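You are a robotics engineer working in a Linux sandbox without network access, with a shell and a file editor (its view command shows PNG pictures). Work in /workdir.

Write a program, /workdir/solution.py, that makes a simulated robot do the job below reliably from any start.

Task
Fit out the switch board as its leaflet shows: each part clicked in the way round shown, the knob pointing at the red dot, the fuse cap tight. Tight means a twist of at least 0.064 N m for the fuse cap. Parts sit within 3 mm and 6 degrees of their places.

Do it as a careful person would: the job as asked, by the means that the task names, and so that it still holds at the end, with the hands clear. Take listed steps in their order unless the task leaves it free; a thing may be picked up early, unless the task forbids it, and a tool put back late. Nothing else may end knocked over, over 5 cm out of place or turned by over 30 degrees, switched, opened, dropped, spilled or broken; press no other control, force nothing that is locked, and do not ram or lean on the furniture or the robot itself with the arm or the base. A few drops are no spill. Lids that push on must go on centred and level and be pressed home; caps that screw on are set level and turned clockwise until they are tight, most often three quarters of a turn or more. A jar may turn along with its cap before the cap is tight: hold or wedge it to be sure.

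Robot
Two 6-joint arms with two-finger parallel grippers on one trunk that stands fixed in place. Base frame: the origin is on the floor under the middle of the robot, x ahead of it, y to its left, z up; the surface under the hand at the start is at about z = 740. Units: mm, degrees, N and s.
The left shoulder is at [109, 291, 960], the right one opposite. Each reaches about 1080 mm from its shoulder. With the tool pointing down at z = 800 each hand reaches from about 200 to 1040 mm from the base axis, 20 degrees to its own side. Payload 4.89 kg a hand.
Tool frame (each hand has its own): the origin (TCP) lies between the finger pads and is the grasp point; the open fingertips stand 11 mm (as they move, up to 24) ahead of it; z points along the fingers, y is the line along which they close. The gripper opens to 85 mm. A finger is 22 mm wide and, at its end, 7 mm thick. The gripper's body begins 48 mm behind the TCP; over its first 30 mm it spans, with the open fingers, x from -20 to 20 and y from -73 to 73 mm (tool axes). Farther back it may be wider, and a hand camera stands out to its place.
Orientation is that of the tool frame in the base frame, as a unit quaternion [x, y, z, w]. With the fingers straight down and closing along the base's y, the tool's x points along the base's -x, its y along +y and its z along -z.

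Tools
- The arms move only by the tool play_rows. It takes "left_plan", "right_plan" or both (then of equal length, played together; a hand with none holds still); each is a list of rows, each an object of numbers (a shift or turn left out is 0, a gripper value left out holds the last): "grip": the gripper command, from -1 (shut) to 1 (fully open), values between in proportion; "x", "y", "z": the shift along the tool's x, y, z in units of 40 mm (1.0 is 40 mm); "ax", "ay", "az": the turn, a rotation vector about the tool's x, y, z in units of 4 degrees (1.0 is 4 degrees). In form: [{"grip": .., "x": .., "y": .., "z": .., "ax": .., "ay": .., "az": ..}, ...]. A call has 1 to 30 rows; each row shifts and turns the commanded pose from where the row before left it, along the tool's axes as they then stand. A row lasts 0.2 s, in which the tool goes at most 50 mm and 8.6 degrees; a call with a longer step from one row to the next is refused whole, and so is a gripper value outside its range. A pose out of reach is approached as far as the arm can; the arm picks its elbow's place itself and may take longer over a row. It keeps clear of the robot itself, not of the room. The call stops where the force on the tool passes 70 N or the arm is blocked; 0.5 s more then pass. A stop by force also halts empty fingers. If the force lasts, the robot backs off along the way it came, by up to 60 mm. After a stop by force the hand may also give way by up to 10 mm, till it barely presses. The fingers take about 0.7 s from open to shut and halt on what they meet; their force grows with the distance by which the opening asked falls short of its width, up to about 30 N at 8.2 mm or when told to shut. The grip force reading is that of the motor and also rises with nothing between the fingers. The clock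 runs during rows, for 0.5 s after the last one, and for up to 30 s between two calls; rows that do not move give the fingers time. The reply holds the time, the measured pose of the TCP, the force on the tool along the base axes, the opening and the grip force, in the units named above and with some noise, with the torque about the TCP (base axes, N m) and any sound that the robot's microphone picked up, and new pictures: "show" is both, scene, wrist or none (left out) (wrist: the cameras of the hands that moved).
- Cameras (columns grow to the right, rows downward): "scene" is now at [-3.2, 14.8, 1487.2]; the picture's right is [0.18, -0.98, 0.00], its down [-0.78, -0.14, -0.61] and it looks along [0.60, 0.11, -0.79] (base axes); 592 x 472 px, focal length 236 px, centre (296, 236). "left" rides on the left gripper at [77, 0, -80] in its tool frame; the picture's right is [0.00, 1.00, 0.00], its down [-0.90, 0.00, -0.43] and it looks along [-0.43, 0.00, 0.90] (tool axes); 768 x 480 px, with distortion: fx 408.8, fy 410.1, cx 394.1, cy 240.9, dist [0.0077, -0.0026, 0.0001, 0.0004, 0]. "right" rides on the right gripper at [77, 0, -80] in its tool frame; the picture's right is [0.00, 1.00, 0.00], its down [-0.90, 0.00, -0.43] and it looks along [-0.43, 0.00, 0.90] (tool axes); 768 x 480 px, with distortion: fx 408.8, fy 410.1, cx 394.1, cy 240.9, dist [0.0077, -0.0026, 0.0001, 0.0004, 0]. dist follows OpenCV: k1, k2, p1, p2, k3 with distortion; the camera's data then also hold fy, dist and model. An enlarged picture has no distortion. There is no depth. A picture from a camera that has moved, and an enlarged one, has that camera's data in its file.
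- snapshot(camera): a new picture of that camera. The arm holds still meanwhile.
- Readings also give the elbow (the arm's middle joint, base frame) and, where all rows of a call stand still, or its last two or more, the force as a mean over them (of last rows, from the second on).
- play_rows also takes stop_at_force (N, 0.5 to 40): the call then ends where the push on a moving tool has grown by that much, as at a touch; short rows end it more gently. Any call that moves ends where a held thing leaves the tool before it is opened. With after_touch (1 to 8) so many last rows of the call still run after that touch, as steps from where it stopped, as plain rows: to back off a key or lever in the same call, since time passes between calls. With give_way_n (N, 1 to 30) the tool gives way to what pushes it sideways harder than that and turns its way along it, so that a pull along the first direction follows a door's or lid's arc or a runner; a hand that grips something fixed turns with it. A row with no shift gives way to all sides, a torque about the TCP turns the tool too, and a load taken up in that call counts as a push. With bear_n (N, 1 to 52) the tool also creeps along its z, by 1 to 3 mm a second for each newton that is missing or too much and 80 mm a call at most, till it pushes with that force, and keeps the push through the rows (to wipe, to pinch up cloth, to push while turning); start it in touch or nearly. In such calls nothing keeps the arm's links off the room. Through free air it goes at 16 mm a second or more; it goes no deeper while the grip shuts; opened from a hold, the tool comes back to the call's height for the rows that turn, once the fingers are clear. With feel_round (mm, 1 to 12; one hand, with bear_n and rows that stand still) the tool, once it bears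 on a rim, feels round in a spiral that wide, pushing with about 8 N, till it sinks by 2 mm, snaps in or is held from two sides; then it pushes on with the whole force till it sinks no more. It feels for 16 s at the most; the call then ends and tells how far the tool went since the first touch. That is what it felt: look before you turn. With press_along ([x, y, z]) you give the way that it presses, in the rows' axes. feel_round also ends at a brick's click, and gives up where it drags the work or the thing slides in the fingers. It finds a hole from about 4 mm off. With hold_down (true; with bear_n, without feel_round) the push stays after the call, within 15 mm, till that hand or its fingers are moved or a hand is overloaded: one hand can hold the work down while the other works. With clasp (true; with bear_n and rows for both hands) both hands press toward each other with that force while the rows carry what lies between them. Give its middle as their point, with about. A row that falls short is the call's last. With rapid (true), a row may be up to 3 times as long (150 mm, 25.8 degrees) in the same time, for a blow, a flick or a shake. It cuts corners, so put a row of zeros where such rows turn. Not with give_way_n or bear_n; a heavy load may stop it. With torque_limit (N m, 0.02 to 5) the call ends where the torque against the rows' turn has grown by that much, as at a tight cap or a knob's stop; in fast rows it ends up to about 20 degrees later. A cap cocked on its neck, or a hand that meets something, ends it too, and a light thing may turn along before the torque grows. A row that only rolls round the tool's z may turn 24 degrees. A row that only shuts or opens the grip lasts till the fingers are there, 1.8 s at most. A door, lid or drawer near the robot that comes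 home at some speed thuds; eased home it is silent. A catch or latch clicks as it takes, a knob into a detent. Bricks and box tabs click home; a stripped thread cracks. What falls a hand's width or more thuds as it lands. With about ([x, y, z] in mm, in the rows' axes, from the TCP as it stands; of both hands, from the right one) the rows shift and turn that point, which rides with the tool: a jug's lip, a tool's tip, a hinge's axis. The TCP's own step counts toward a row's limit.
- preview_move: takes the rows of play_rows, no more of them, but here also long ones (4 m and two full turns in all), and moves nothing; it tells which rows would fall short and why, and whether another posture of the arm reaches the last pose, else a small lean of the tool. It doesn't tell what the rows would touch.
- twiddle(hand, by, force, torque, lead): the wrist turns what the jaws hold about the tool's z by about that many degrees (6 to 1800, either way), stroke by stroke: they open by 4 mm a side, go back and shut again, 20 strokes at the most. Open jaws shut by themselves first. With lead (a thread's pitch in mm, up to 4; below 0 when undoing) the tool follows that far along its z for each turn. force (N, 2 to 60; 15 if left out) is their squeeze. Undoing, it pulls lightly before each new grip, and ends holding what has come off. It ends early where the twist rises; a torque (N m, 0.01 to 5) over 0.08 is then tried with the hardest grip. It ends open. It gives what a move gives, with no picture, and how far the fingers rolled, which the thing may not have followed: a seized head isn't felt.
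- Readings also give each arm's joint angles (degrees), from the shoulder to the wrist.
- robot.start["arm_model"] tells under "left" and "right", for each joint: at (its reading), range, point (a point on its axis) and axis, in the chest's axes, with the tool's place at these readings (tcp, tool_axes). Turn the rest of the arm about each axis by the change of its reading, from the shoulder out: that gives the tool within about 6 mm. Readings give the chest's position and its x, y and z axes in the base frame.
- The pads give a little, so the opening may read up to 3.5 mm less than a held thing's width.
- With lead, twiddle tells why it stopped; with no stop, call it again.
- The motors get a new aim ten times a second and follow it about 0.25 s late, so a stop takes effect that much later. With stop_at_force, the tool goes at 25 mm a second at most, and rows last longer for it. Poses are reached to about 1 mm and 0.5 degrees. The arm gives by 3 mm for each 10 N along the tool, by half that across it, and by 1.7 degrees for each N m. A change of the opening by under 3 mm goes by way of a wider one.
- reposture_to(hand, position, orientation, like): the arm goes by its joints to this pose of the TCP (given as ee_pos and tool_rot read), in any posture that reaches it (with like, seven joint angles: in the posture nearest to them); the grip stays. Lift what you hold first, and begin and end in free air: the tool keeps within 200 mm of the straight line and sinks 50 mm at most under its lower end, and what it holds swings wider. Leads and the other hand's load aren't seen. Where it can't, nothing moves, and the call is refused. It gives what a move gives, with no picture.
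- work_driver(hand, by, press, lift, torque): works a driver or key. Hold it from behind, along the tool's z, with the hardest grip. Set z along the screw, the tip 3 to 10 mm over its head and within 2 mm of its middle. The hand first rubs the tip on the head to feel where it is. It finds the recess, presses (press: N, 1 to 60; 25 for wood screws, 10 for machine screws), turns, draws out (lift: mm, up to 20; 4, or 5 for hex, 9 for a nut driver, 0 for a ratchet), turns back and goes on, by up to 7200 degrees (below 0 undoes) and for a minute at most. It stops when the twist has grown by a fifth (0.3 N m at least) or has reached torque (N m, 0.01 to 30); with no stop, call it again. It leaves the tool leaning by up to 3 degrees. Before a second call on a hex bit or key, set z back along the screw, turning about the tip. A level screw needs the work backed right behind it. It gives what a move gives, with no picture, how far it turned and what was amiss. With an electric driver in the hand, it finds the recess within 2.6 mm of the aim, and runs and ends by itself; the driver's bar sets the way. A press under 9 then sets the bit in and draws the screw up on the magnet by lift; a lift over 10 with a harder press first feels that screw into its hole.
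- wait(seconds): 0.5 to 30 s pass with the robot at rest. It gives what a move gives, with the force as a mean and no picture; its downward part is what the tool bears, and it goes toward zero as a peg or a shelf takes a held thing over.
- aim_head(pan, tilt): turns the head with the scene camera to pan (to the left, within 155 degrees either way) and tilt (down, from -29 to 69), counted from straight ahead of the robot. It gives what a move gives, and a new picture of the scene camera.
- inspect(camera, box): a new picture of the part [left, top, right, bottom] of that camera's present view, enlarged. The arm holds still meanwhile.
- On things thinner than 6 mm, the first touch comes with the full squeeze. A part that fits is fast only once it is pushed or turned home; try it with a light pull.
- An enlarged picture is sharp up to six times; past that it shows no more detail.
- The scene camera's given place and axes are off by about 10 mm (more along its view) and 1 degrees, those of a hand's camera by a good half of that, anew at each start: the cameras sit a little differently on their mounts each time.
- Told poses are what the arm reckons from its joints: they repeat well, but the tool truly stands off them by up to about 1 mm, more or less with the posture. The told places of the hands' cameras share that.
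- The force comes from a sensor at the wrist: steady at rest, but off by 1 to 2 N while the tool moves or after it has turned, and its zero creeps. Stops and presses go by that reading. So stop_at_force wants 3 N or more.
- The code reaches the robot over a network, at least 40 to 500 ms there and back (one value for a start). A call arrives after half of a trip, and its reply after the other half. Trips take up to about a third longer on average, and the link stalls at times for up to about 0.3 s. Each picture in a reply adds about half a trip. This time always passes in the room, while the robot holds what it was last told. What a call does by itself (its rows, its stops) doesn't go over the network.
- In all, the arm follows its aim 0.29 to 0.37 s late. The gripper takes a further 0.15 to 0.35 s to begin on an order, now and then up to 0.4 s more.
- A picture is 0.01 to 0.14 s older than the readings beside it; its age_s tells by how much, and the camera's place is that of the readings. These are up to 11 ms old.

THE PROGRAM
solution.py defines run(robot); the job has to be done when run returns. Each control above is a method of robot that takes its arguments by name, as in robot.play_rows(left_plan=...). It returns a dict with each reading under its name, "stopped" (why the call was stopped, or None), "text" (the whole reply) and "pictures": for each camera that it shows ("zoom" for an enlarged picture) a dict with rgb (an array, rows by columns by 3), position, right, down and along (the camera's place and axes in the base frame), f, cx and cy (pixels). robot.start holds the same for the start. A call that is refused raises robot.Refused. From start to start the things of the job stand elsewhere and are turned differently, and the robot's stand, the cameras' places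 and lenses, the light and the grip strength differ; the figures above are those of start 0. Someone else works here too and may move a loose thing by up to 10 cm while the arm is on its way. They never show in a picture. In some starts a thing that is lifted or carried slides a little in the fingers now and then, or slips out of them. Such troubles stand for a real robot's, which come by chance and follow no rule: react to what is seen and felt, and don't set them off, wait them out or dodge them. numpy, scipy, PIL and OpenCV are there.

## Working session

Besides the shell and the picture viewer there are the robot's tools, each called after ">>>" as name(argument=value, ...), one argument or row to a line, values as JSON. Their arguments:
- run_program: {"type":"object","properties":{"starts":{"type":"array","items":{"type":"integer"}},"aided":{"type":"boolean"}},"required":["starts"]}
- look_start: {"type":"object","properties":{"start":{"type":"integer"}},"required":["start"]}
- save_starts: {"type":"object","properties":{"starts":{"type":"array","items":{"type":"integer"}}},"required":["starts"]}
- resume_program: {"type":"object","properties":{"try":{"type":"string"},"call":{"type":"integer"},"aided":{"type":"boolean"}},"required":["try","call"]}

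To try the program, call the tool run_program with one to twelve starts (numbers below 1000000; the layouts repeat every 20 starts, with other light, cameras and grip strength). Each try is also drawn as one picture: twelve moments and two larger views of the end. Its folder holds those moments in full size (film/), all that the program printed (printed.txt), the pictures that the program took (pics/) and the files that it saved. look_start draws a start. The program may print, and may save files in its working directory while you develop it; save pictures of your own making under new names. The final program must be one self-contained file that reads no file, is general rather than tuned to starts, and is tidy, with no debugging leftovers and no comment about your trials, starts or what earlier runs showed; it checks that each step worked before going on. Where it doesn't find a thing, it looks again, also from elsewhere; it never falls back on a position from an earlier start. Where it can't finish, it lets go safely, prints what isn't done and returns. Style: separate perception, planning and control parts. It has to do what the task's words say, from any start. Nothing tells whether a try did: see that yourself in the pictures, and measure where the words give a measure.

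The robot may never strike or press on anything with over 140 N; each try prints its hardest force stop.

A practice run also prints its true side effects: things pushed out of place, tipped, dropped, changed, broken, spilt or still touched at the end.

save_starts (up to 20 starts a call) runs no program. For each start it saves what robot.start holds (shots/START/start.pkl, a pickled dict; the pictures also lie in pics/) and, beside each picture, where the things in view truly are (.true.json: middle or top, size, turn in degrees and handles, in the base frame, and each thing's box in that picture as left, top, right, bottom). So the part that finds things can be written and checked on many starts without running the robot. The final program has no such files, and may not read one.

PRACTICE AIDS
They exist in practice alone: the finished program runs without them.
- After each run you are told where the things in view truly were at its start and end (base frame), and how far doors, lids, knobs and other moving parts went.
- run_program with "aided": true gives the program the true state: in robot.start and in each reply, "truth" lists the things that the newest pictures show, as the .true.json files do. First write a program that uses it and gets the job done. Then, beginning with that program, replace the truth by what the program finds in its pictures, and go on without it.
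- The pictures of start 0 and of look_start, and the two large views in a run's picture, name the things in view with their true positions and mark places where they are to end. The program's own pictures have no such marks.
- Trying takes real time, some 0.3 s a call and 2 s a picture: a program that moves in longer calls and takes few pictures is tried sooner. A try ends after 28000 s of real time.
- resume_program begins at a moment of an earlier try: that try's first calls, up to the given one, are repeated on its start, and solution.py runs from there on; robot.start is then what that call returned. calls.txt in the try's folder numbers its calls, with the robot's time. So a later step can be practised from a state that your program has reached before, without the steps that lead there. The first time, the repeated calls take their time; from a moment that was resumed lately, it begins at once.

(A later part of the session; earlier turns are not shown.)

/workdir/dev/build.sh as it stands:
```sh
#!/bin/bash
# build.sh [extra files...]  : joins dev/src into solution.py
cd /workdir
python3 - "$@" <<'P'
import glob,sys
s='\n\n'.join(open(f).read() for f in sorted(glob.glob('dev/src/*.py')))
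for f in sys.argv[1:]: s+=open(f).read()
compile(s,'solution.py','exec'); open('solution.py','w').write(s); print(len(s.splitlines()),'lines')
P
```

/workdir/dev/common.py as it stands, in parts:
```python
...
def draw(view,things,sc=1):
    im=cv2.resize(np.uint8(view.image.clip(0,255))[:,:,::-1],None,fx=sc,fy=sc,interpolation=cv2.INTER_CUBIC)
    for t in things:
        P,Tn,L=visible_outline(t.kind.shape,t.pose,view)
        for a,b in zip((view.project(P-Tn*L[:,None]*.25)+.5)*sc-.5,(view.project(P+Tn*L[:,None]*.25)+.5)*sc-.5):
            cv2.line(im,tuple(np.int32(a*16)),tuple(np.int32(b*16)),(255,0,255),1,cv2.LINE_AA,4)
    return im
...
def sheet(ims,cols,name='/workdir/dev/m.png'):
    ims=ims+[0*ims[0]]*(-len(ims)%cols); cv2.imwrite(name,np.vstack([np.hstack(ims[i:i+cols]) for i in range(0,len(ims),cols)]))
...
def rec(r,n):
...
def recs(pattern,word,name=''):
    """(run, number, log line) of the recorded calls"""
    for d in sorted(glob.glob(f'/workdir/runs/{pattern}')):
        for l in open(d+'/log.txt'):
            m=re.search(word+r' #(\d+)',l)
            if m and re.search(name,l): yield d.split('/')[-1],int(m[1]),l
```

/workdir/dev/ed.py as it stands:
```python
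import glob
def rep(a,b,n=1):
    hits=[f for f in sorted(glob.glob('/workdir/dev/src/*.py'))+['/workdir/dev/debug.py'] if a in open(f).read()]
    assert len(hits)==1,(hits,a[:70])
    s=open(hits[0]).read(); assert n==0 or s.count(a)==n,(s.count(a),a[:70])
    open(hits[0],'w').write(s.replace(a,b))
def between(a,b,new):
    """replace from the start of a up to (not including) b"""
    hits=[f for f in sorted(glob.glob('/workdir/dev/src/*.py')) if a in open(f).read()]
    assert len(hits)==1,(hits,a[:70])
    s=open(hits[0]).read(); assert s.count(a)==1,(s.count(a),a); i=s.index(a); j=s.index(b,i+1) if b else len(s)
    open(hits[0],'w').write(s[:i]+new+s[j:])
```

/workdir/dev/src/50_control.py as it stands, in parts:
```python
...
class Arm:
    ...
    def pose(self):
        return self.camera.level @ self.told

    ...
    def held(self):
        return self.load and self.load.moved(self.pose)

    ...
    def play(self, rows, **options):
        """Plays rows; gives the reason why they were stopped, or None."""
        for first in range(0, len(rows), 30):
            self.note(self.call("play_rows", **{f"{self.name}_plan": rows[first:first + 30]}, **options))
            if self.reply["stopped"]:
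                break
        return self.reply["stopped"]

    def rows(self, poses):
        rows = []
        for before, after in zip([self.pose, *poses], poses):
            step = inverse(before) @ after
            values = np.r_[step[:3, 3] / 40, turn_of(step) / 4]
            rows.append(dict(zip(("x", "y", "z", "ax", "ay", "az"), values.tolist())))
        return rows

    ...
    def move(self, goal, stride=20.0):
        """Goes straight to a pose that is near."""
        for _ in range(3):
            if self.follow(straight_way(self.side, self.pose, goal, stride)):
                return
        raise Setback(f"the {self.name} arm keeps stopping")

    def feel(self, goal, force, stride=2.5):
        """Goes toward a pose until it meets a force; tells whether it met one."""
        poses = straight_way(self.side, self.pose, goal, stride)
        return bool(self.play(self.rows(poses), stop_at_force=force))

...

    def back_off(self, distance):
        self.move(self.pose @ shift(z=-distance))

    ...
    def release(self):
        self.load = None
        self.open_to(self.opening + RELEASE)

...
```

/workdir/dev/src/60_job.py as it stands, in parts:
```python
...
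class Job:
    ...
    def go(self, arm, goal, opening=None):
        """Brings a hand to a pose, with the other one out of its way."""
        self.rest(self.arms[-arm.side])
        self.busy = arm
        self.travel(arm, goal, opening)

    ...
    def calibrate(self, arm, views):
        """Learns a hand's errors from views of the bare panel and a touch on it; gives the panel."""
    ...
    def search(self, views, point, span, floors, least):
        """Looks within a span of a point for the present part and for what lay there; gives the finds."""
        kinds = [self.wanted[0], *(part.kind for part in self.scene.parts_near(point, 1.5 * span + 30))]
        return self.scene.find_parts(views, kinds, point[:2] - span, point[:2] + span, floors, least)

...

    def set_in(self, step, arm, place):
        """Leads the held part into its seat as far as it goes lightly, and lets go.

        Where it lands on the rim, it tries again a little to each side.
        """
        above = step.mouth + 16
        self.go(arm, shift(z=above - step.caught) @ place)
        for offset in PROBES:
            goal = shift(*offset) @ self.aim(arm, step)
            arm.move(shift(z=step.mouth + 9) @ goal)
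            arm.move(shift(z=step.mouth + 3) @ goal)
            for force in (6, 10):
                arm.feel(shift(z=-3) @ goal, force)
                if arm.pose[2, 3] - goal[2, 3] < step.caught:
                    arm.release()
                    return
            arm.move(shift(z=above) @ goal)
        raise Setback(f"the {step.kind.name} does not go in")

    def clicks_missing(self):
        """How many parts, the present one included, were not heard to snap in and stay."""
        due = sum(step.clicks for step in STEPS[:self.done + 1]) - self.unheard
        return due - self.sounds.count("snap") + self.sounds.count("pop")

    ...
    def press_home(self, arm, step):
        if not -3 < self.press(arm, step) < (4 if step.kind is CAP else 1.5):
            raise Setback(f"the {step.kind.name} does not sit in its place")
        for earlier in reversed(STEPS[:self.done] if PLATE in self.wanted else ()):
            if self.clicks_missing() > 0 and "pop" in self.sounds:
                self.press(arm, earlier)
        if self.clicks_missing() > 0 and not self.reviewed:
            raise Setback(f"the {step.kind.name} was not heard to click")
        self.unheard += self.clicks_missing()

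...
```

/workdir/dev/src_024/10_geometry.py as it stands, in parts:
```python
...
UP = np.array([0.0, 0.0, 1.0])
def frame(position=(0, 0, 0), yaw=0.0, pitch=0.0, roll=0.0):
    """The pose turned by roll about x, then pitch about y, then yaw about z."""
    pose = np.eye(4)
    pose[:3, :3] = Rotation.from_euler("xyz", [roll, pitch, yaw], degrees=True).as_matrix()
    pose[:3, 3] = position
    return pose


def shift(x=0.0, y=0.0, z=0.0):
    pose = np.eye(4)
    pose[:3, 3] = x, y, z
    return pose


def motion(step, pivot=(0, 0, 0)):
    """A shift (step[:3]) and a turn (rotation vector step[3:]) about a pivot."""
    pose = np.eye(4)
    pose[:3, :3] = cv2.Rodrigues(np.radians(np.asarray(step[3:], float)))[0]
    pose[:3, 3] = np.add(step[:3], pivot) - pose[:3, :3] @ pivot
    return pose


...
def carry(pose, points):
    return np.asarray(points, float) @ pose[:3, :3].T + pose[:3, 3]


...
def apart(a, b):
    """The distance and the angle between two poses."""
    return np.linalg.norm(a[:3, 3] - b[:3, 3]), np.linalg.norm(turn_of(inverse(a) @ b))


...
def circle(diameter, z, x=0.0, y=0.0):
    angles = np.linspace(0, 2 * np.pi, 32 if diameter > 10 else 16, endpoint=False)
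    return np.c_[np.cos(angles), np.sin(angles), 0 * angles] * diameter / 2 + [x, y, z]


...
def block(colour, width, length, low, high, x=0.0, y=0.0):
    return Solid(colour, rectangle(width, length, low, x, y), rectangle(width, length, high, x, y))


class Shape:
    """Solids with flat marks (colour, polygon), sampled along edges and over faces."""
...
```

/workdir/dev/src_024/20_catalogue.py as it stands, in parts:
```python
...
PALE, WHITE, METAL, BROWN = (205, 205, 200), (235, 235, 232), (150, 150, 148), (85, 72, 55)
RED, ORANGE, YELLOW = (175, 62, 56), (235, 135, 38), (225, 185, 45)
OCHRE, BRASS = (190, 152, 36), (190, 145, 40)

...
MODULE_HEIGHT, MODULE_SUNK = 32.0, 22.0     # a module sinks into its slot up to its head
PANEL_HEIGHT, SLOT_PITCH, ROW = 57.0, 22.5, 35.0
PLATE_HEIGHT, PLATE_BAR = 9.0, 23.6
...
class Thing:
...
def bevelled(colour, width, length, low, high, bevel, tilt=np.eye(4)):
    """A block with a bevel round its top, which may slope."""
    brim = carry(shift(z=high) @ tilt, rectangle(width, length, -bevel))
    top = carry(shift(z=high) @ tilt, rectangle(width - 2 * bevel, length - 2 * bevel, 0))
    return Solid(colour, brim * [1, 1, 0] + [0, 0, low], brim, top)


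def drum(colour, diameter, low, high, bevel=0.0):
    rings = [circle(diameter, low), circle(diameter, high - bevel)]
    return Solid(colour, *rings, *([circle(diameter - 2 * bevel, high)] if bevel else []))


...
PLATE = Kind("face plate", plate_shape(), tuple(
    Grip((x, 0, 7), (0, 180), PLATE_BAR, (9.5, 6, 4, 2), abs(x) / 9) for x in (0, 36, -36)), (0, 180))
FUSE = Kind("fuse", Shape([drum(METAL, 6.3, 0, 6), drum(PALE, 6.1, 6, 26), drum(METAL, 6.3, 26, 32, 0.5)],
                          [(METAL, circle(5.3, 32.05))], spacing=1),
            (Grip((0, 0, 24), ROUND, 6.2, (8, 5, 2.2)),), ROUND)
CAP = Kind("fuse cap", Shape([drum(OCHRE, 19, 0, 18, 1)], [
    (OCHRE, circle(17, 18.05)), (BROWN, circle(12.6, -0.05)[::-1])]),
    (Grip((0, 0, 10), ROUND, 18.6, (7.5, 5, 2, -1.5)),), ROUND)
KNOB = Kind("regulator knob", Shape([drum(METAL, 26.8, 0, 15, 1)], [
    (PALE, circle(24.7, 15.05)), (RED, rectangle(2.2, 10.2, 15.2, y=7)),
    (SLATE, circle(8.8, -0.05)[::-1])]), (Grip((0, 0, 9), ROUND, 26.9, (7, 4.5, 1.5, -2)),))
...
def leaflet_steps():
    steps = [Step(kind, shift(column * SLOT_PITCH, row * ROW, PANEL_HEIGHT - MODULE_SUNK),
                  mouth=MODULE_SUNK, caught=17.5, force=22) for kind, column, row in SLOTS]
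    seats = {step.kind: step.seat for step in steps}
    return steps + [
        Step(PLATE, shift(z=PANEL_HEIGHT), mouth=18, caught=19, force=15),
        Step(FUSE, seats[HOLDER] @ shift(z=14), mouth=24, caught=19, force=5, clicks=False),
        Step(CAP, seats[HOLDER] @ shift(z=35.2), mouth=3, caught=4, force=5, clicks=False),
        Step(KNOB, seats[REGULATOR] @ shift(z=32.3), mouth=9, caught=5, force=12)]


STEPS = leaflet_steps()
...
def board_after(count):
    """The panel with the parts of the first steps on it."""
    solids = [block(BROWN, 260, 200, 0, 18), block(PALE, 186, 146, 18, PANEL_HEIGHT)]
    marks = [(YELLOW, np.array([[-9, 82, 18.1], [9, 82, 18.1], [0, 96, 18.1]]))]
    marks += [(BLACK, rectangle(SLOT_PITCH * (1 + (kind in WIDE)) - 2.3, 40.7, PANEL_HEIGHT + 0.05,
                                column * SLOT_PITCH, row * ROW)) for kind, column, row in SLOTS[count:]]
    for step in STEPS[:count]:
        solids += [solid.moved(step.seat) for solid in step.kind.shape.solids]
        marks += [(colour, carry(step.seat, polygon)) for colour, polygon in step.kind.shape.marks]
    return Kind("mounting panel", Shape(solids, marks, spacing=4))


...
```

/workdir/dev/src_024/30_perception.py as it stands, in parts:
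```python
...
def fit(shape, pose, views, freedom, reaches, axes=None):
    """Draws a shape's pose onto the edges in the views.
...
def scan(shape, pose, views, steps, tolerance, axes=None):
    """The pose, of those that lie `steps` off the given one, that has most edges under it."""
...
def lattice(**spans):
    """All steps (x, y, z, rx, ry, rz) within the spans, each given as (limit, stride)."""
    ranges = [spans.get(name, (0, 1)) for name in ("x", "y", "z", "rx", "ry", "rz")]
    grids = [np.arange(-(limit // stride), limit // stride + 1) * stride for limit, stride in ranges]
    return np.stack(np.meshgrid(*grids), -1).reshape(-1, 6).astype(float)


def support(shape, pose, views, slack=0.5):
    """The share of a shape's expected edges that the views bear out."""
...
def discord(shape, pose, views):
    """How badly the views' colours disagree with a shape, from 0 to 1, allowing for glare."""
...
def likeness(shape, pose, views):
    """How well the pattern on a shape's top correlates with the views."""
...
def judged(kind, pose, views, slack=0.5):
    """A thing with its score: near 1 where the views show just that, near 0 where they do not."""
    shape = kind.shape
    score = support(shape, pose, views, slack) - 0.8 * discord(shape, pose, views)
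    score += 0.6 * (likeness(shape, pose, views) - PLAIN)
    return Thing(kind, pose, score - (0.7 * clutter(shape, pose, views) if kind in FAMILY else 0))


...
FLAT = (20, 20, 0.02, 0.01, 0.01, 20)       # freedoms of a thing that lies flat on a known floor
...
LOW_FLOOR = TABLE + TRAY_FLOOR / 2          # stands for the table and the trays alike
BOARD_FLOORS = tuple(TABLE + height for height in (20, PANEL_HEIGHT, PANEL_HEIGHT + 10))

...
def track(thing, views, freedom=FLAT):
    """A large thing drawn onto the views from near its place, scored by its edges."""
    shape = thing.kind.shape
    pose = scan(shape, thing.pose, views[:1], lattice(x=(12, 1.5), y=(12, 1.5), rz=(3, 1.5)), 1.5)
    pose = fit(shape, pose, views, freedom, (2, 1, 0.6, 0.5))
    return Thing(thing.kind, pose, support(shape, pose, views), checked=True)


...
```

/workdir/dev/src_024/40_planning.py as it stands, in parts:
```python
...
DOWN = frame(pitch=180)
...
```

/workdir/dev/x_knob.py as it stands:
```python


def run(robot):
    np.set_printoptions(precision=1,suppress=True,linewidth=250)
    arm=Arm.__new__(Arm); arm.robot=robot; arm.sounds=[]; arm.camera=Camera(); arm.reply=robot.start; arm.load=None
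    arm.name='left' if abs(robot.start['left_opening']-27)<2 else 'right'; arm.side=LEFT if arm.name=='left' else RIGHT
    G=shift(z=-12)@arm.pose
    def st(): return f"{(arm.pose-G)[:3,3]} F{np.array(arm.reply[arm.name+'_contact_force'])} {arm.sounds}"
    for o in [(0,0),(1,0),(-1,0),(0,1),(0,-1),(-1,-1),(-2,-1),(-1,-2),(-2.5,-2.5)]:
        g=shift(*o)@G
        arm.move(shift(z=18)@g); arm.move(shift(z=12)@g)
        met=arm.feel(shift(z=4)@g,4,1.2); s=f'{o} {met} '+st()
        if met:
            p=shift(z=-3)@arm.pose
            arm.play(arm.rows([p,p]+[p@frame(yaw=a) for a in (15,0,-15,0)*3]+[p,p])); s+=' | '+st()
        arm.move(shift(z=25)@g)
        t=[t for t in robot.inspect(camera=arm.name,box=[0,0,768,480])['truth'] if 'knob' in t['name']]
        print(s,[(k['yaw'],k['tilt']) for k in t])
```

```bash
cd /workdir; python3 - <<'P'
import glob,re,collections
S=collections.defaultdict(list)
for d in sorted(glob.glob('runs/02[234]*')):
    if 'start47' in d: continue
    cur=None;name=None
    for l in open(d+'/log.txt'):
        if ' grasp ' in l or 'press' in l or '>>' in l or 'SETBACK' in l or 'END' in l:
            if cur: S[name].append(cur)
            cur=None
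        m=re.search(r'aim \( \w (.*?)\) ->',l)
        if m: name=m[1]; cur=(cur or '')+'|'
        m=re.search(r'feel .*\] (6|10)\) -> \w+ at \[(.*?)\]',l)
        if m and cur: cur+='%.0f '%(float(m[2].split()[2])-3)
for k,v in S.items(): print(k,';'.join(x[1:].strip() for x in v))
P
```

```text
(no output)
```

```bash
cd /workdir; cat > dev/ins.py <<'P'
import glob,re,collections,sys
S=collections.defaultdict(list)
for d in sorted(sum((glob.glob(f'/workdir/runs/{a}*') for a in sys.argv[1:]),[])):
    if '024_start47' in d: continue
    cur=None;name=None
    for l in open(d+'/log.txt'):
        l=re.sub(' +',' ',l)
        if ' grasp ' in l or 'press' in l or '>>' in l or 'SETBACK' in l or 'END' in l:
            if cur: S[name].append(cur)
            cur=None
        m=re.search(r'aim \( \w (.*?)\) ->',l)
        if m: name=m[1]; cur=(cur or '')+'|'
        m=re.search(r'feel .*\] (4|6|10)( [\d.]+)?\) -> \w+ at \[(.*?)\]',l)
        if m and cur: cur+='%.0f '%(float(m[3].split()[2])-3)
for k,v in S.items(): print(k,';'.join(x[1:].strip() for x in v))
P
python3 dev/ins.py 022 023 024
```

```text
light switch 6;12;6;6;5;14;14;20 6;6;6;6;6;6;7;6;14;5;7;6;6;6;6;6;14;6;5;5;13;20 6;6;6;5;6;7;14;6;6;6;6;7;6;20 14;13;20 5;7;6;7;5;6;6;12;6;6;14;6;6;6;12;6;6;14;13;6;6;13;6
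fan regulator 6;6;-0;6;4;6;6;6;1;6;7;19 6;6;6;5
indicator lamp 6;6;20 3;6;6;7;7;6;6;6;6;6;6;6;7;5
fuse holder 8;6;20 5;7;19 6;6;22 22 |21 21 |15;5;8;6;14;6;6;8;5;6
power switch 6;5;6;7;6;6;14;13;14;6;20 7;14;6;6;6;6
blank module 6;6;6;7;6;6;6;8;9;21 7;6;6;7;6;6
socket module 19 19 |20 5;3;6;20 6;5;5;6;7;6;-0;2;5;20 1;6;3
face plate 15;15;10;8;14;11;14;11;15;16;16;16;20 19 |23 23 |20 20 |18;10
fuse 7;22 8;23 17;7;7;8;22 8;23 23 |22 22 |22 22 |8;22 8;7;8;8;7;22 8
fuse cap 0;1;0;0;0;0;1;0;1;0;-0;1;1;0
regulator knob 1;0;7 1;1;8 7 |9 9 |9 8 |0;0;8 7 |10 10 |8 8 |7 1;0;1;-1;8 7 |9 6 |2;20 20 |4;7 7 |9 9 |10 9 |7 7 |8 8 |10 10 |12 12 |8 8 |10 9;8 7 |8 8 |9 9 |8 7 |0;8 1
```

```bash
cd /workdir; python3 - <<'P'
exec(open('dev/ed.py').read())
rep('''drum(METAL, 26.8, 0, 15, 1)], [
    (PALE, circle(24.7, 15.05))''','''drum(METAL, 27.1, 0, 15, 1)], [
    (PALE, circle(25.1, 15.05))''')
rep('''drum(OCHRE, 19, 0, 18, 1)], [
    (OCHRE, circle(17, 18.05)), (BROWN,''','''drum(OCHRE, 19.15, 0, 18, 1)], [
    (OCHRE, circle(17.15, 18.05)), (BRONZE,''')
rep('''OCHRE, BRASS = (190, 152, 36), (190, 145, 40)''','''OCHRE, BRASS, BRONZE = (190, 152, 36), (190, 145, 40), (125, 95, 35)''')
rep('''    def back_off(self, distance):''','''    def wiggle(self):
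        """Leans on the round part in hand and twists it to and fro, so that it slides off a chamfer."""
        self.play(self.rows([motion((0, 0, -4.5, 0, 0, 11 * np.sin(phase)), self.held.middle) @ self.pose
                             for phase in np.linspace(0, 6 * np.pi, 25)]))

    def back_off(self, distance):''')
rep('''            arm.move(shift(z=step.mouth + 9) @ goal)
            arm.move(shift(z=step.mouth + 3) @ goal)
            for force in (6, 10):
                arm.feel(shift(z=-3) @ goal, force)
                if arm.pose[2, 3] - goal[2, 3] < step.caught:
                    arm.release()
                    return
''','''            if self.lower(arm, step, goal):
                arm.release()
                return
''')
rep('''    def set_in(self, step, arm, place):''','''    def lower(self, arm, step, goal):
        """Lowers the held part as far as it goes lightly; tells whether its seat has caught it."""
        is_round = step.kind in (FUSE, CAP, KNOB)
        arm.move(shift(z=step.mouth + 9) @ goal)
        arm.move(shift(z=step.mouth + 3) @ goal)
        for again, force in enumerate((4, 5) if is_round else (6, 10)):
            if again and is_round:
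                arm.wiggle()
            arm.feel(shift(z=-3) @ goal, force, 1.5 if is_round else 2.5)
            if arm.pose[2, 3] - goal[2, 3] < step.caught:
                return True
        return False

    def set_in(self, step, arm, place):''')
rep('''        """Leads the held part into its seat as far as it goes lightly, and lets go.''','''        """Leads the held part into its seat and lets go.''')
rep('''        for earlier in reversed(STEPS[:self.done] if PLATE in self.wanted else ()):
            if self.clicks_missing() > 0 and "pop" in self.sounds:
''','''        for earlier in reversed(STEPS[:self.done]):
            exposed = PLATE in (earlier.kind, *self.wanted)
            if exposed and self.clicks_missing() > 0 and "pop" in self.sounds:
''')
s=open('dev/x_knob.py').read()
s=s.replace('''            p=shift(z=-3)@arm.pose
            arm.play(arm.rows([p,p]+[p@frame(yaw=a) for a in (15,0,-15,0)*3]+[p,p])); s+=' | '+st()
''','''            arm.wiggle(); s+=' | '+st(); arm.feel(shift(z=3.5)@g,5,1.5); s+=' | '+st()
''').replace("4,1.2)","4,1.5)").replace("    G=shift","    arm.load=Thing(KNOB,shift(z=26)@DOWN); arm.width=arm.opening\n    G=shift")
s=s.replace("[(0,0),(1,0),(-1,0),(0,1),(0,-1),(-1,-1),(-2,-1),(-1,-2),(-2.5,-2.5)]","[(0,0),(.6,0),(1.2,0),(0,1),(0,-1),(-2,-1),(-1,-2),(-2.5,-2.5)]")
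open('dev/x_knob.py','w').write(s)
P
dev/build.sh dev/x_knob.py
```

```text
2066 lines
```

>>> resume_program(
  try="023_start24",
  call=313,
  aided=true,
)

```text
start 24: the program ran to its end; ended at 772 s after 56 calls; force stops 0; side effects: sb knob is still touched; picture: runs/027_start24/film.png
truly, at the start (base frame, mm): mounting panel middle [764.0, -45.0, 768.0], turned -85.0 degrees; white fuse middle [633.0, -325.0, 760.0], turned -90.0 degrees; light switch middle [604.0, 314.0, 762.0], turned -5.0 degrees; light switch middle [530.0, 221.0, 758.0], turned -82.0 degrees; light switch middle [724.0, 267.0, 762.0], turned -90.0 degrees; light switch middle [705.0, 159.0, 762.0], turned -108.0 degrees; fan regulator middle [526.0, 124.0, 760.0], turned 79.0 degrees; fuse holder middle [820.0, 150.0, 763.0], turned 112.0 degrees; indicator lamp middle [919.0, 215.0, 757.0], turned 51.0 degrees; power switch middle [748.0, 222.0, 762.0], turned -78.0 degrees; socket module middle [591.0, 55.0, 756.0], turned -76.0 degrees; blank module middle [637.0, 202.0, 760.0], turned 74.0 degrees; fuse cap middle [544.0, -430.0, 749.0], turned -92.0 degrees; face plate middle [768.0, -325.0, 760.0], turned -90.0 degrees; regulator knob middle [539.0, -186.0, 747.0], turned -100.0 degrees; white parts tray middle [728.0, -325.0, 749.0], turned -90.0 degrees
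truly, at the end (base frame, mm): mounting panel middle [764.0, -45.0, 768.0], turned -85.0 degrees; light switch middle [800.0, -54.0, 793.0], turned -85.0 degrees; light switch middle [799.0, -31.0, 793.0], turned -85.0 degrees; light switch middle [797.0, -9.0, 793.0], turned -85.0 degrees; light switch middle [795.0, 14.0, 793.0], turned -85.0 degrees; fan regulator middle [803.0, -87.0, 795.0], turned -85.0 degrees; fuse holder middle [725.0, 8.0, 794.0], turned -85.0 degrees; indicator lamp middle [727.0, -14.0, 792.0], turned 95.0 degrees; power switch middle [729.0, -37.0, 793.0], turned -85.0 degrees; socket module middle [731.0, -70.0, 791.0], turned -86.0 degrees; blank module middle [734.0, -104.0, 791.0], turned 94.0 degrees; fuse cap middle [725.0, 8.0, 816.0], turned 87.0 degrees; face plate middle [764.0, -46.0, 801.0], turned -86.0 degrees; regulator knob middle [801.0, -90.0, 838.0], turned -86.0 degrees; switch board leaflet middle [988.0, -40.0, 873.0], turned -90.0 degrees; white parts tray middle [728.0, -325.0, 749.0], turned -90.0 degrees
(0, 0) True [-0.3  0.   8.2] F[ 0.1 -0.2  1.1] [] | [-0.4  0.   3.7] F[-0.2 -0.6 -0.1] [] | [-0.2  0.1  3.6] F[-2.8 -0.7  0.1] [] [(-85.0, 0)]
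(0.6, 0) True [ 0.4 -0.1  8.5] F[-0.1  0.1  0.5] [] | [-0.2  0.1  3.6] F[-3.1 -0.4  0.1] [] | [-0.2  0.1  3.5] F[-3.5 -0.2 -0.2] [] [(-85.0, 0)]
(1.2, 0) True [1.6 0.2 9.8] F[-0.8 -0.1 -0.2] [] | [0.  0.2 4.9] F[-6.2 -0.2 -0.2] [] | [0.1 0.  4.6] F[-8.4  0.7  2.8] [] [(-85.0, 0)]
(0, 1) True [0.5 1.1 8.9] F[-0.9 -1.1  0.4] ['pop', 'pop', 'snap'] | [-0.4  0.5  4. ] F[-4.  -3.6  0.2] ['pop', 'pop', 'snap'] | [-0.4  0.5  3.9] F[-3.1 -3.   0.4] ['pop', 'pop', 'snap'] [(-86.0, 0)]
(0, -1) True [-0.1 -0.5  8.4] F[-0.3  0.3  0.3] ['pop', 'pop', 'snap'] | [-0.3 -0.6  3.9] F[-1.4  2.9 -0.7] ['pop', 'pop', 'snap'] | [-0.3 -0.7  3.9] F[-3.3  3.5 -0.2] ['pop', 'pop', 'snap'] [(-86.0, 0)]
(-2, -1) True [-2.  -0.7  8.9] F[1.1 0.6 0.6] ['pop', 'pop', 'snap'] | [-1.2 -0.5  4.7] F[3.4 2.5 1. ] ['pop', 'pop', 'snap'] | [-2.3 -0.8  4.5] F[2.7 1.4 0.5] ['pop', 'pop', 'snap', 'pop'] [(-85.0, 1)]
(-1, -2) True [-1.2 -1.9  9.2] F[ 0.   1.6 -0.3] ['pop', 'pop', 'snap', 'pop', 'snap'] | [-1.2 -2.1  5.4] F[-0.1  1.9  0.8] ['pop', 'pop', 'snap', 'pop', 'snap', 'pop'] | [-0.9 -1.6  3.9] F[-0.1  1.9  0.7] ['pop', 'pop', 'snap', 'pop', 'snap', 'pop'] [(-85.0, 1)]
(-2.5, -2.5) True [-2.9 -2.8 10. ] F[-0.4 -0.4  1. ] ['pop', 'pop', 'snap', 'pop', 'snap', 'pop', 'snap'] | [-1.2 -1.1  8.5] F[2.5 4.3 5.7] ['pop', 'pop', 'snap', 'pop', 'snap', 'pop', 'snap'] | [-1.3 -0.8  8.3] F[0.9 1.5 0.3] ['pop', 'pop', 'snap', 'pop', 'snap', 'pop', 'snap'] [(-86.0, 1)]
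```

```bash
cd /workdir; python3 - <<'P'
exec(open('dev/ed.py').read())
between('''        is_round = step.kind in (FUSE, CAP, KNOB)''','''    def set_in(''','''        def height():
            return arm.pose[2, 3] - goal[2, 3]

        is_round = step.kind in (FUSE, CAP, KNOB)
        light, firm, stride = (4, 5, 1.5) if is_round else (6, 10, 2.5)
        arm.move(shift(z=step.mouth + 9) @ goal)
        arm.move(shift(z=step.mouth + 3) @ goal)
        arm.feel(shift(z=-3) @ goal, light, stride)
        if height() > step.caught and is_round:
            arm.wiggle()
        if height() > step.caught:
            arm.feel(shift(z=-3 - height()) @ arm.pose, firm, stride)
        return height() <= step.caught

''')
rep("mouth=9, caught=5, force=12","mouth=9, caught=5.5, force=12")
# 7
rep('''block(BROWN, 260, 200, 0, 18), block(PALE, 186, 146, 18, PANEL_HEIGHT)]
    marks = [(YELLOW, np.array([[-9, 82, 18.1], [9, 82, 18.1], [0, 96, 18.1]]))]''','''block(BROWN, 260, 200, 0, BASE_HEIGHT), block(PALE, 186, 146, BASE_HEIGHT, PANEL_HEIGHT)]
    marks = [(YELLOW, np.array([[-9, 82, 0], [9, 82, 0], [0, 96, 0]]) + (BASE_HEIGHT + 0.1) * UP)]''')
rep("PANEL_HEIGHT, SLOT_PITCH, ROW = 57.0, 22.5, 35.0","BASE_HEIGHT, PANEL_HEIGHT, SLOT_PITCH, ROW = 20.0, 57.0, 22.5, 35.0")
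rep("for height in (20, PANEL_HEIGHT, PANEL_HEIGHT + 10))","for height in (BASE_HEIGHT, PANEL_HEIGHT, PANEL_HEIGHT + 10))")
P
cat > dev/t19.py <<'P'
exec(open('/workdir/dev/common.py').read())
cam,views,panel,span=rec('023_start24',2)
p=calibrate(views[0].camera,views,panel,8) if 0 else panel
print(len(views))
sheet([draw(v,[p]) for v in views[-4:]],2)
P
grep -n "calibrate" runs/023_start24/log.txt | cut -c1-200; python3 dev/t19.py
```

```text
3:  34   56.7 calibrate #1 ( (v6 v7 v8 v9 v10 v11 v12 v13 v14 v15 v16) <mounting panel [768.6 -43.1 740. ] y-85.4 t0.0 s1.00> 24) -> <mounting panel [763.8 -45.6 740. ] y-85.4 t0.0 s0.92> [ 4.4 -4.3  
5:  36   66.4 calibrate #2 ( (v6 v7 v8 v9 v10 v11 v12 v13 v14 v15 v16) <mounting panel [763.8 -45.6 740. ] y-85.4 t0.0 s0.92> 8) -> <mounting panel [763.8 -45.7 740. ] y-85.4 t0.0 s0.92> [ 4.4 -4.5  2
7:  49   94.8 calibrate #3 ( (v1 v2 v3 v4 v5 v17 v18 v19 v20 v21 v22) <mounting panel [759.1 -46.8 740. ] y-85.8 t0.0 s1.00> 24) -> <mounting panel [764.  -45.3 740. ] y-85.5 t0.0 s0.89> [ 1.7  1.6 -2
9:  51  105.0 calibrate #4 ( (v1 v2 v3 v4 v5 v17 v18 v19 v20 v21 v22) <mounting panel [764.  -45.3 740. ] y-85.5 t0.0 s0.89> 8) -> <mounting panel [763.9 -45.3 740. ] y-85.5 t0.0 s0.89> [ 1.7  1.6 -3.
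11
```

View /workdir/dev/m.png

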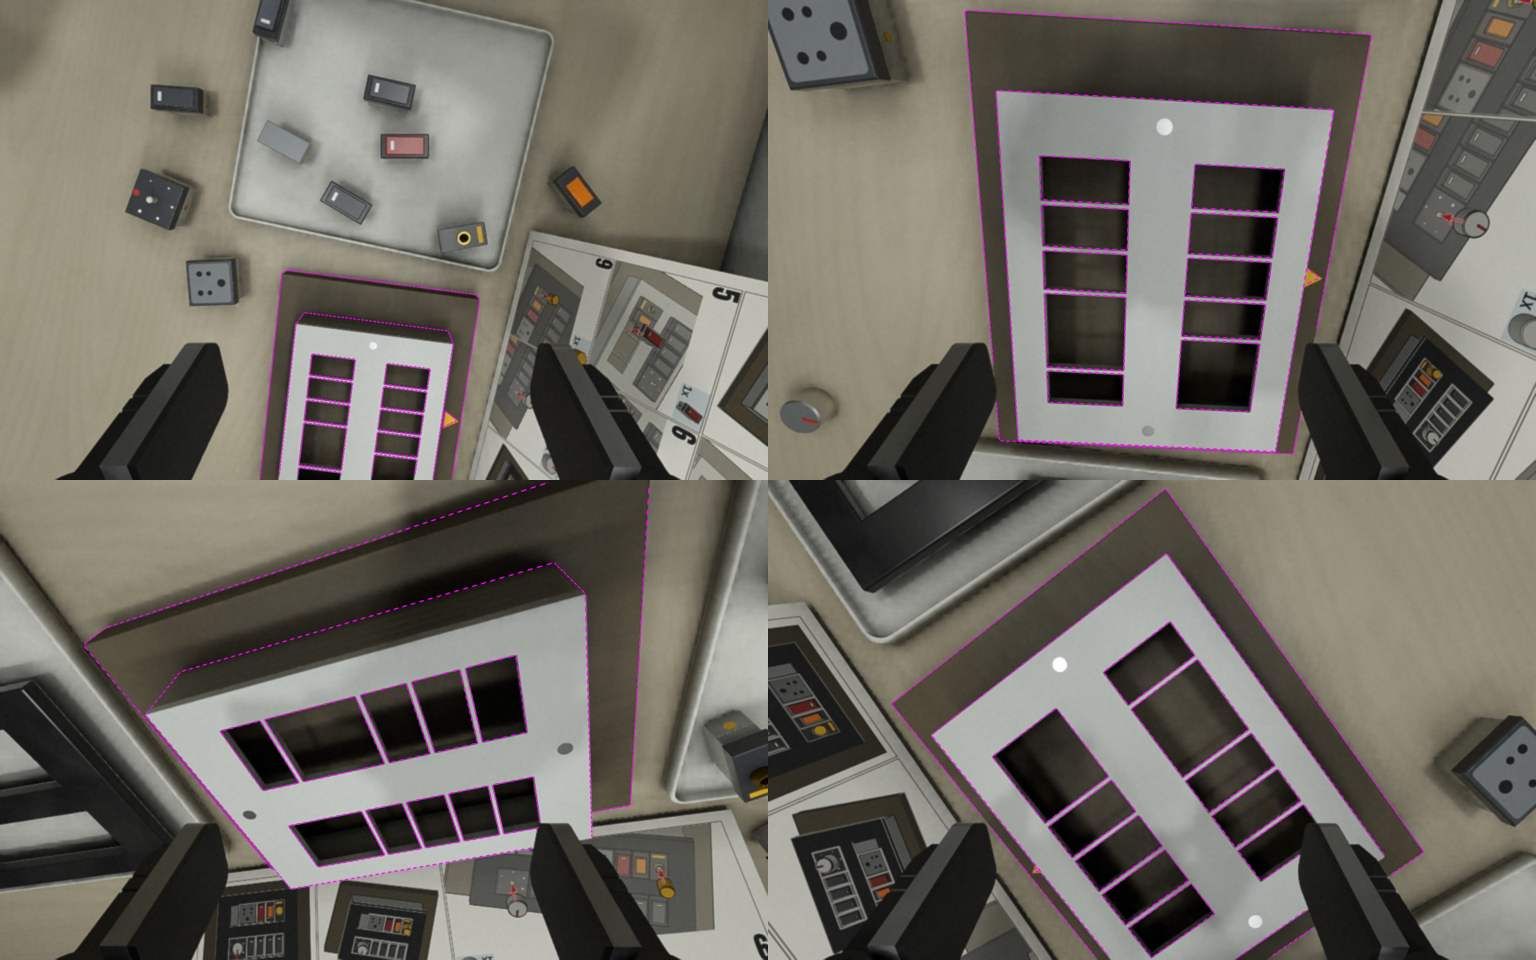

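```bash
cd /workdir; cat > dev/t19.py <<'P'
exec(open('/workdir/dev/common.py').read())
D=[rec(r,n) for r in ('023_start24','023_start28','023_start31','022_start20') for n in (2,4)]
for tag,s in (('18',block(BROWN,260,200,0,18)),('20',block(BROWN,260,200,0,20)),('20b1',bevelled(BROWN,260,200,0,20,1)),('20b2',bevelled(BROWN,260,200,0,20,2)),('20b3',bevelled(BROWN,260,200,0,20,3))):
    sh=Shape([s],spacing=4)
    print(tag,np.array([support(sh,p.pose,views[-3:],.3) for _,views,p,_ in D]))
P
python3 dev/t19.py
cat > dev/t20.py <<'P'
exec(open('/workdir/dev/common.py').read())
rng=np.random.default_rng(0); out=[]
L=[x for x in recs('02[23]*','track','mounting panel')]
for r,n,l in L[::2]:
    a=rec(r,n); b,views=a[:2]
    t0=track(b,views)
    ang=rng.uniform(0,360); d=rng.uniform(10,100); m=shift(*carry(frame(yaw=ang),(d,0,0)))@b.pose@frame(yaw=rng.uniform(-2,2))
    t=time.time(); near=track(Thing(b.kind,m),views)
    p=scan(b.kind.shape,m,views[:1],lattice(x=(105,3),y=(105,3)),3)
    wide=track(Thing(b.kind,p),views)
    out.append([t0.score,d,near.score,apart(near.pose,t0.pose)[0],wide.score,apart(wide.pose,t0.pose)[0],time.time()-t])
out=np.array(out); print(len(out),'true scores',np.sort(out[:,0])[:10],'time',out[:,6].mean())
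print('wrong near',np.sort(out[out[:,3]>1,2])[::-1][:10])
print('wrong wide',out[out[:,5]>1])
P
python3 dev/t20.py
```

```text
87 true scores [0.51 0.56 0.58 0.6  0.65 0.69 0.69 0.7  0.71 0.72] time 0.32522722770427837
wrong near [0.77 0.7  0.66 0.66 0.65 0.63 0.57 0.56 0.53 0.5 ]
wrong wide [[ 0.85 83.19  0.3  70.52  0.41 64.39  0.19]
 [ 0.81 83.43  0.3  69.15  0.48 69.32  0.29]
 [ 0.75 70.36  0.41 79.27  0.54 69.34  0.48]
 [ 0.87 45.    0.7  45.2   0.74 22.48  0.21]
 [ 0.85 57.28  0.5  52.63  0.5  52.51  0.26]
 [ 0.8  94.79  0.32 96.53  0.47 67.91  0.51]
 [ 0.75 76.1   0.25 86.76  0.53 21.34  0.36]
 [ 0.87 97.54  0.39 94.49  0.68 44.95  0.19]
 [ 0.88 93.12  0.33 89.39  0.62 44.94  0.3 ]
 [ 0.88 62.75  0.45 48.11  0.64 22.66  0.32]
 [ 0.85 83.63  0.38 82.96  0.68 44.94  0.19]
 [ 0.83 86.35  0.32 77.75  0.49 44.89  0.26]
 [ 0.88 47.38  0.35 48.09  0.66 22.23  0.36]
 [ 0.82 97.88  0.34 85.33  0.65 45.01  0.23]
 [ 0.84 38.43  0.57 32.1   0.64 24.57  0.39]
 [ 0.93 74.32  0.42 83.13  0.57 44.96  0.18]
 [ 0.88 91.92  0.35 94.25  0.58 65.3   0.18]
 [ 0.84 63.09  0.43 52.41  0.7  25.83  0.39]
 [ 0.88 54.69  0.42 47.54  0.45 41.47  0.38]
 [ 0.91 54.    0.34 44.59  0.79 22.47  0.17]
 [ 0.82 96.67  0.31 94.65  0.55 91.79  0.18]
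 [ 0.83 92.23  0.32 90.35  0.61 20.76  0.27]
 [ 0.78 44.36  0.34 46.72  0.55 23.72  0.31]]Traceback (most recent call last):
  File "/workdir/dev/t19.py", line 5, in <module>
    print(tag,np.array([support(sh,p.pose,views[-3:],.3) for _,views,p,_ in D]))
                                                             ^^^^^^^^^^^
ValueError: not enough values to unpack (expected 4, got 3)
```

```bash
cd /workdir; sed -i "s/D=\[rec(r,n) for r in ('023_start24','023_start28','023_start31','022_start20') for n in (2,4)\]/D=[rec(r,n) for r in ('023_start24','023_start28','023_start31','023_start34','023_start39') for n in (2,4)]/" dev/t19.py; python3 dev/t19.py
cat > dev/t20.py <<'P'
exec(open('/workdir/dev/common.py').read())
rng=np.random.default_rng(0); T=[];W=[]
L=[x for x in recs('02[23]*','track','mounting panel')]
def feats(t,views):
    sh=t.kind.shape
    R=[support(sh,t.pose@shift(x=k*SLOT_PITCH),views) for k in (-2,-1,1,2)]
    return [t.score,t.score-max(R),discord(sh,t.pose,views[:1]),likeness(sh,t.pose,views[:1]),judged(t.kind,t.pose,views[:1]).score]
for r,n,l in L:
    a=rec(r,n); b,views=a[:2]
    t0=track(b,views); T.append(feats(t0,views)+[apart(t0.pose,b.pose)[0],[i for i in range(15) if board_after(i) is b.kind][0]])
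    for k in range(2):
        m=b.pose@shift(rng.uniform(15,100)*rng.choice([-1,1]),rng.uniform(-10,10) if k else rng.uniform(-70,70))
        near=track(Thing(b.kind,m),views)
        if apart(near.pose,t0.pose)[0]>1 and near.score>.42: W.append(feats(near,views)+[apart(near.pose,m)[0],T[-1][-1]])
T=np.array(T);W=np.array(W)
print(len(T),len(W))
for j,nm in enumerate(['score','margin','discord','likeness','judged','moved']):
    s=-1 if nm in('discord','moved') else 1
    print(nm,'true worst',s*np.sort(s*T[:,j])[:8],'wrong best',s*np.sort(s*W[:,j])[::-1][:8])
print(T[np.argsort(T[:,1])[:8]]); print(W[np.argsort(-W[:,1])[:8]])
P
python3 dev/t20.py
```

```text
18 [0.55 0.21 0.62 0.61 0.87 0.   0.81 0.62 0.47 0.8 ]
20 [0.89 0.62 0.67 0.33 0.5  0.64 0.64 0.82 0.79 0.77]
20b1 [0.72 0.72 0.79 0.72 0.94 0.94 0.92 0.88 0.74 0.86]
20b2 [0.53 0.21 0.62 0.63 0.87 0.   0.82 0.62 0.47 0.8 ]
20b3 [0.46 0.2  0.25 0.6  0.6  0.   0.38 0.55 0.19 0.66]
173 175
score true worst [0.51 0.56 0.58 0.58 0.6  0.61 0.63 0.63] wrong best [0.82 0.81 0.75 0.75 0.74 0.73 0.71 0.69]
margin true worst [0.05 0.08 0.09 0.1  0.1  0.11 0.11 0.11] wrong best [0.16 0.13 0.11 0.11 0.09 0.07 0.07 0.06]
discord true worst [0.37 0.37 0.37 0.36 0.36 0.36 0.36 0.36] wrong best [0.27 0.28 0.29 0.29 0.3  0.3  0.31 0.31]
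likeness true worst [0.54 0.58 0.67 0.73 0.75 0.75 0.75 0.75] wrong best [0.81 0.78 0.75 0.72 0.7  0.7  0.68 0.68]
judged true worst [0.35 0.36 0.44 0.47 0.51 0.52 0.53 0.53] wrong best [0.67 0.6  0.58 0.58 0.57 0.55 0.54 0.54]
moved true worst [2.29 1.74 1.71 1.64 1.61 1.6  1.58 1.54] wrong best [0.39 0.52 1.5  1.59 1.64 1.78 2.02 2.03]
[[ 0.63  0.05  0.32  0.86  0.56  1.35  9.  ]
 [ 0.51  0.08  0.37  0.76  0.35  2.29 12.  ]
 [ 0.83  0.09  0.22  0.93  0.88  0.42  5.  ]
 [ 0.6   0.1   0.34  0.85  0.52  0.22 11.  ]
 [ 0.58  0.1   0.28  0.89  0.56  1.71 13.  ]
 [ 0.84  0.11  0.23  0.9   0.87  0.16  0.  ]
 [ 0.56  0.11  0.28  0.89  0.53  1.26 13.  ]
 [ 0.85  0.11  0.22  0.9   0.9   0.2   5.  ]]
[[ 0.5   0.16  0.57 -0.08 -0.29  6.52  8.  ]
 [ 0.51  0.13  0.49  0.16 -0.14  5.68  0.  ]
 [ 0.59  0.11  0.36  0.78  0.45 15.3  13.  ]
 [ 0.49  0.11  0.62 -0.1  -0.36 18.18  6.  ]
 [ 0.47  0.09  0.53  0.25 -0.11 12.48 10.  ]
 [ 0.65  0.07  0.46  0.29  0.16 10.91  0.  ]
 [ 0.42  0.07  0.49  0.07 -0.23 10.68 10.  ]
 [ 0.44  0.06  0.49  0.05 -0.22 13.48 10.  ]]
```

```bash
cd /workdir; python3 - <<'P'
exec(open('dev/ed.py').read())
rep("block(BROWN, 260, 200, 0, BASE_HEIGHT)","bevelled(BROWN, 260, 200, 0, BASE_HEIGHT, 1)")
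P
cat >> dev/t20.py <<'P'
ok=lambda A:(A[:,5]<6)&(A[:,1]>0.01)&(A[:,4]>.2)
print(ok(T).mean(),W[ok(W)])
for (r,n,l),t in zip(L,T):
    if t[5]>1.2: print(r,n,t,l[l.find('->'):].strip()[18:])
P
python3 dev/t20.py | tail -22
```

```text
[[ 0.51  0.16  0.57 -0.08 -0.28  6.52  8.  ]
 [ 0.58  0.14  0.33  0.81  0.47 15.96 13.  ]
 [ 0.42  0.13  0.59 -0.13 -0.47 16.02  0.  ]
 [ 0.65  0.11  0.46  0.29  0.16 10.75  0.  ]
 [ 0.6   0.09  0.5   0.17 -0.04  6.18  0.  ]
 [ 0.44  0.09  0.6  -0.12 -0.41 17.91  6.  ]
 [ 0.42  0.08  0.48  0.42 -0.05 13.68  9.  ]
 [ 0.44  0.08  0.48  0.27 -0.11  9.06  9.  ]]
1.0 [[0.61 0.02 0.38 0.4  0.25 4.22 3.  ]]
022_start20 42 [0.83 0.21 0.3  0.9  0.81 1.6  9.  ]  [549.2  69.1 739.8] y-185.6 t0.0 s0.80> TRUE mounting panel d[0.2 0.1 9.8] y174.0 t0
022_start20 45 [ 0.79  0.04  0.36  0.81  0.68  1.91 10.  ]  [547.2  69.1 739.8] y-185.8 t0.0 s0.74> TRUE mounting panel d[-1.7  0.1  9.8] y174.0 t0
022_start20 48 [ 0.74  0.26  0.21  0.95  0.81  1.64 11.  ]  [548.8  68.9 739.8] y-185.7 t0.0 s0.73> TRUE mounting panel d[-0.2 -0.1  9.8] y174.0 t0
022_start21 43 [ 0.74  0.04  0.44  0.65  0.47  1.56 10.  ]  [677.3   5.8 739.9] y-93.3 t0.0 s0.75> TRUE mounting panel d[ 0.3 -0.2  9.9] y-93.0 t0
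022_start23 35 [0.87 0.21 0.28 0.86 0.84 1.61 8.  ]  [705.   11.4 739.9] y-89.7 t0.0 s0.84> TRUE mounting panel d[-0.  -0.6  9.9] y-89.0 t0
022_start23 47 [ 0.7   0.17  0.34  0.73  0.53  1.73 11.  ]  [704.9  10.1 739.9] y-89.7 t0.0 s0.71> TRUE mounting panel d[-0.1 -1.9  9.9] y-89.0 t0
022_start23 50 [ 0.74  0.26  0.36  0.78  0.61  1.5  12.  ]  [705.   11.6 739.9] y-89.5 t0.0 s0.71> TRUE mounting panel d[ 0.  -0.4 12.4] y-89.0 t0
022_start27 47 [ 0.52  0.09  0.37  0.76  0.36  2.29 12.  ]  [722.4  70.2 740.2] y-92.0 t0.0 s0.52> TRUE mounting panel d[-1.6  0.2 12.7] y-92.0 t0
022_start27 50 [ 0.59  0.11  0.29  0.89  0.57  1.72 13.  ]  [722.3  71.7 740.2] y-90.8 t0.1 s0.59> TRUE mounting panel d[-0.7  1.7 16.3] y-91.0 t0
022_start27 51 [ 0.57  0.11  0.28  0.9   0.54  1.27 13.  ]  [723.6  71.6 740.2] y-91.9 t0.1 s0.58> TRUE mounting panel d[ 0.6  1.6 16.3] y-91.0 t0
023_start31 55 [ 0.75  0.21  0.3   0.87  0.73  1.43 13.  ]  [530.2  18.7 740. ] y-172.0 t0.0 s0.73> TRUE mounting panel d[ 0.2  0.7 16.1] y-172.0 t0
023_start34 51 [ 0.75  0.22  0.33  0.78  0.64  1.57 11.  ]  [735.5 -73.6 740.2] y-0.9 t0.0 s0.71> TRUE mounting panel d[-0.5  0.4 10.2] y-1.0 t0
023_start34 53 [ 0.69  0.13  0.33  0.73  0.54  1.66 11.  ]  [735.7 -73.3 740.1] y-0.8 t0.0 s0.71> TRUE mounting panel d[-0.3  0.7 10.1] y-1.0 t0
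```

```bash
cd /workdir; cat > dev/t21.py <<'P'
exec(open('/workdir/dev/common.py').read())
ims=[]
for r,n in (('022_start23',47),('022_start27',47)):
    b,views=rec(r,n)[:2]
    t=track(b,views); p=fit(b.kind.shape,b.pose,views,FLAT,(1,.6,.5))
    print(r,t.score,(t.pose-b.pose)[:3,3],support(b.kind.shape,b.pose,views),support(b.kind.shape,p,views),(p-b.pose)[:3,3])
    for v in views:
        v.image=255*(v.image/255)**.6; ims.append(draw(v,[b]))
sheet(ims,2)
P
python3 dev/t21.py
```

```text
022_start23 0.7013365782417528 [-0.04 -1.73 -0.  ] 0.6948220208427658 0.7527478062300369 [-0.02 -0.47 -0.01]
022_start27 0.5238610173940657 [-1.39 -1.82 -0.  ] 0.5329869043067874 0.5542521896987235 [-0.05 -0.29 -0.02]
```

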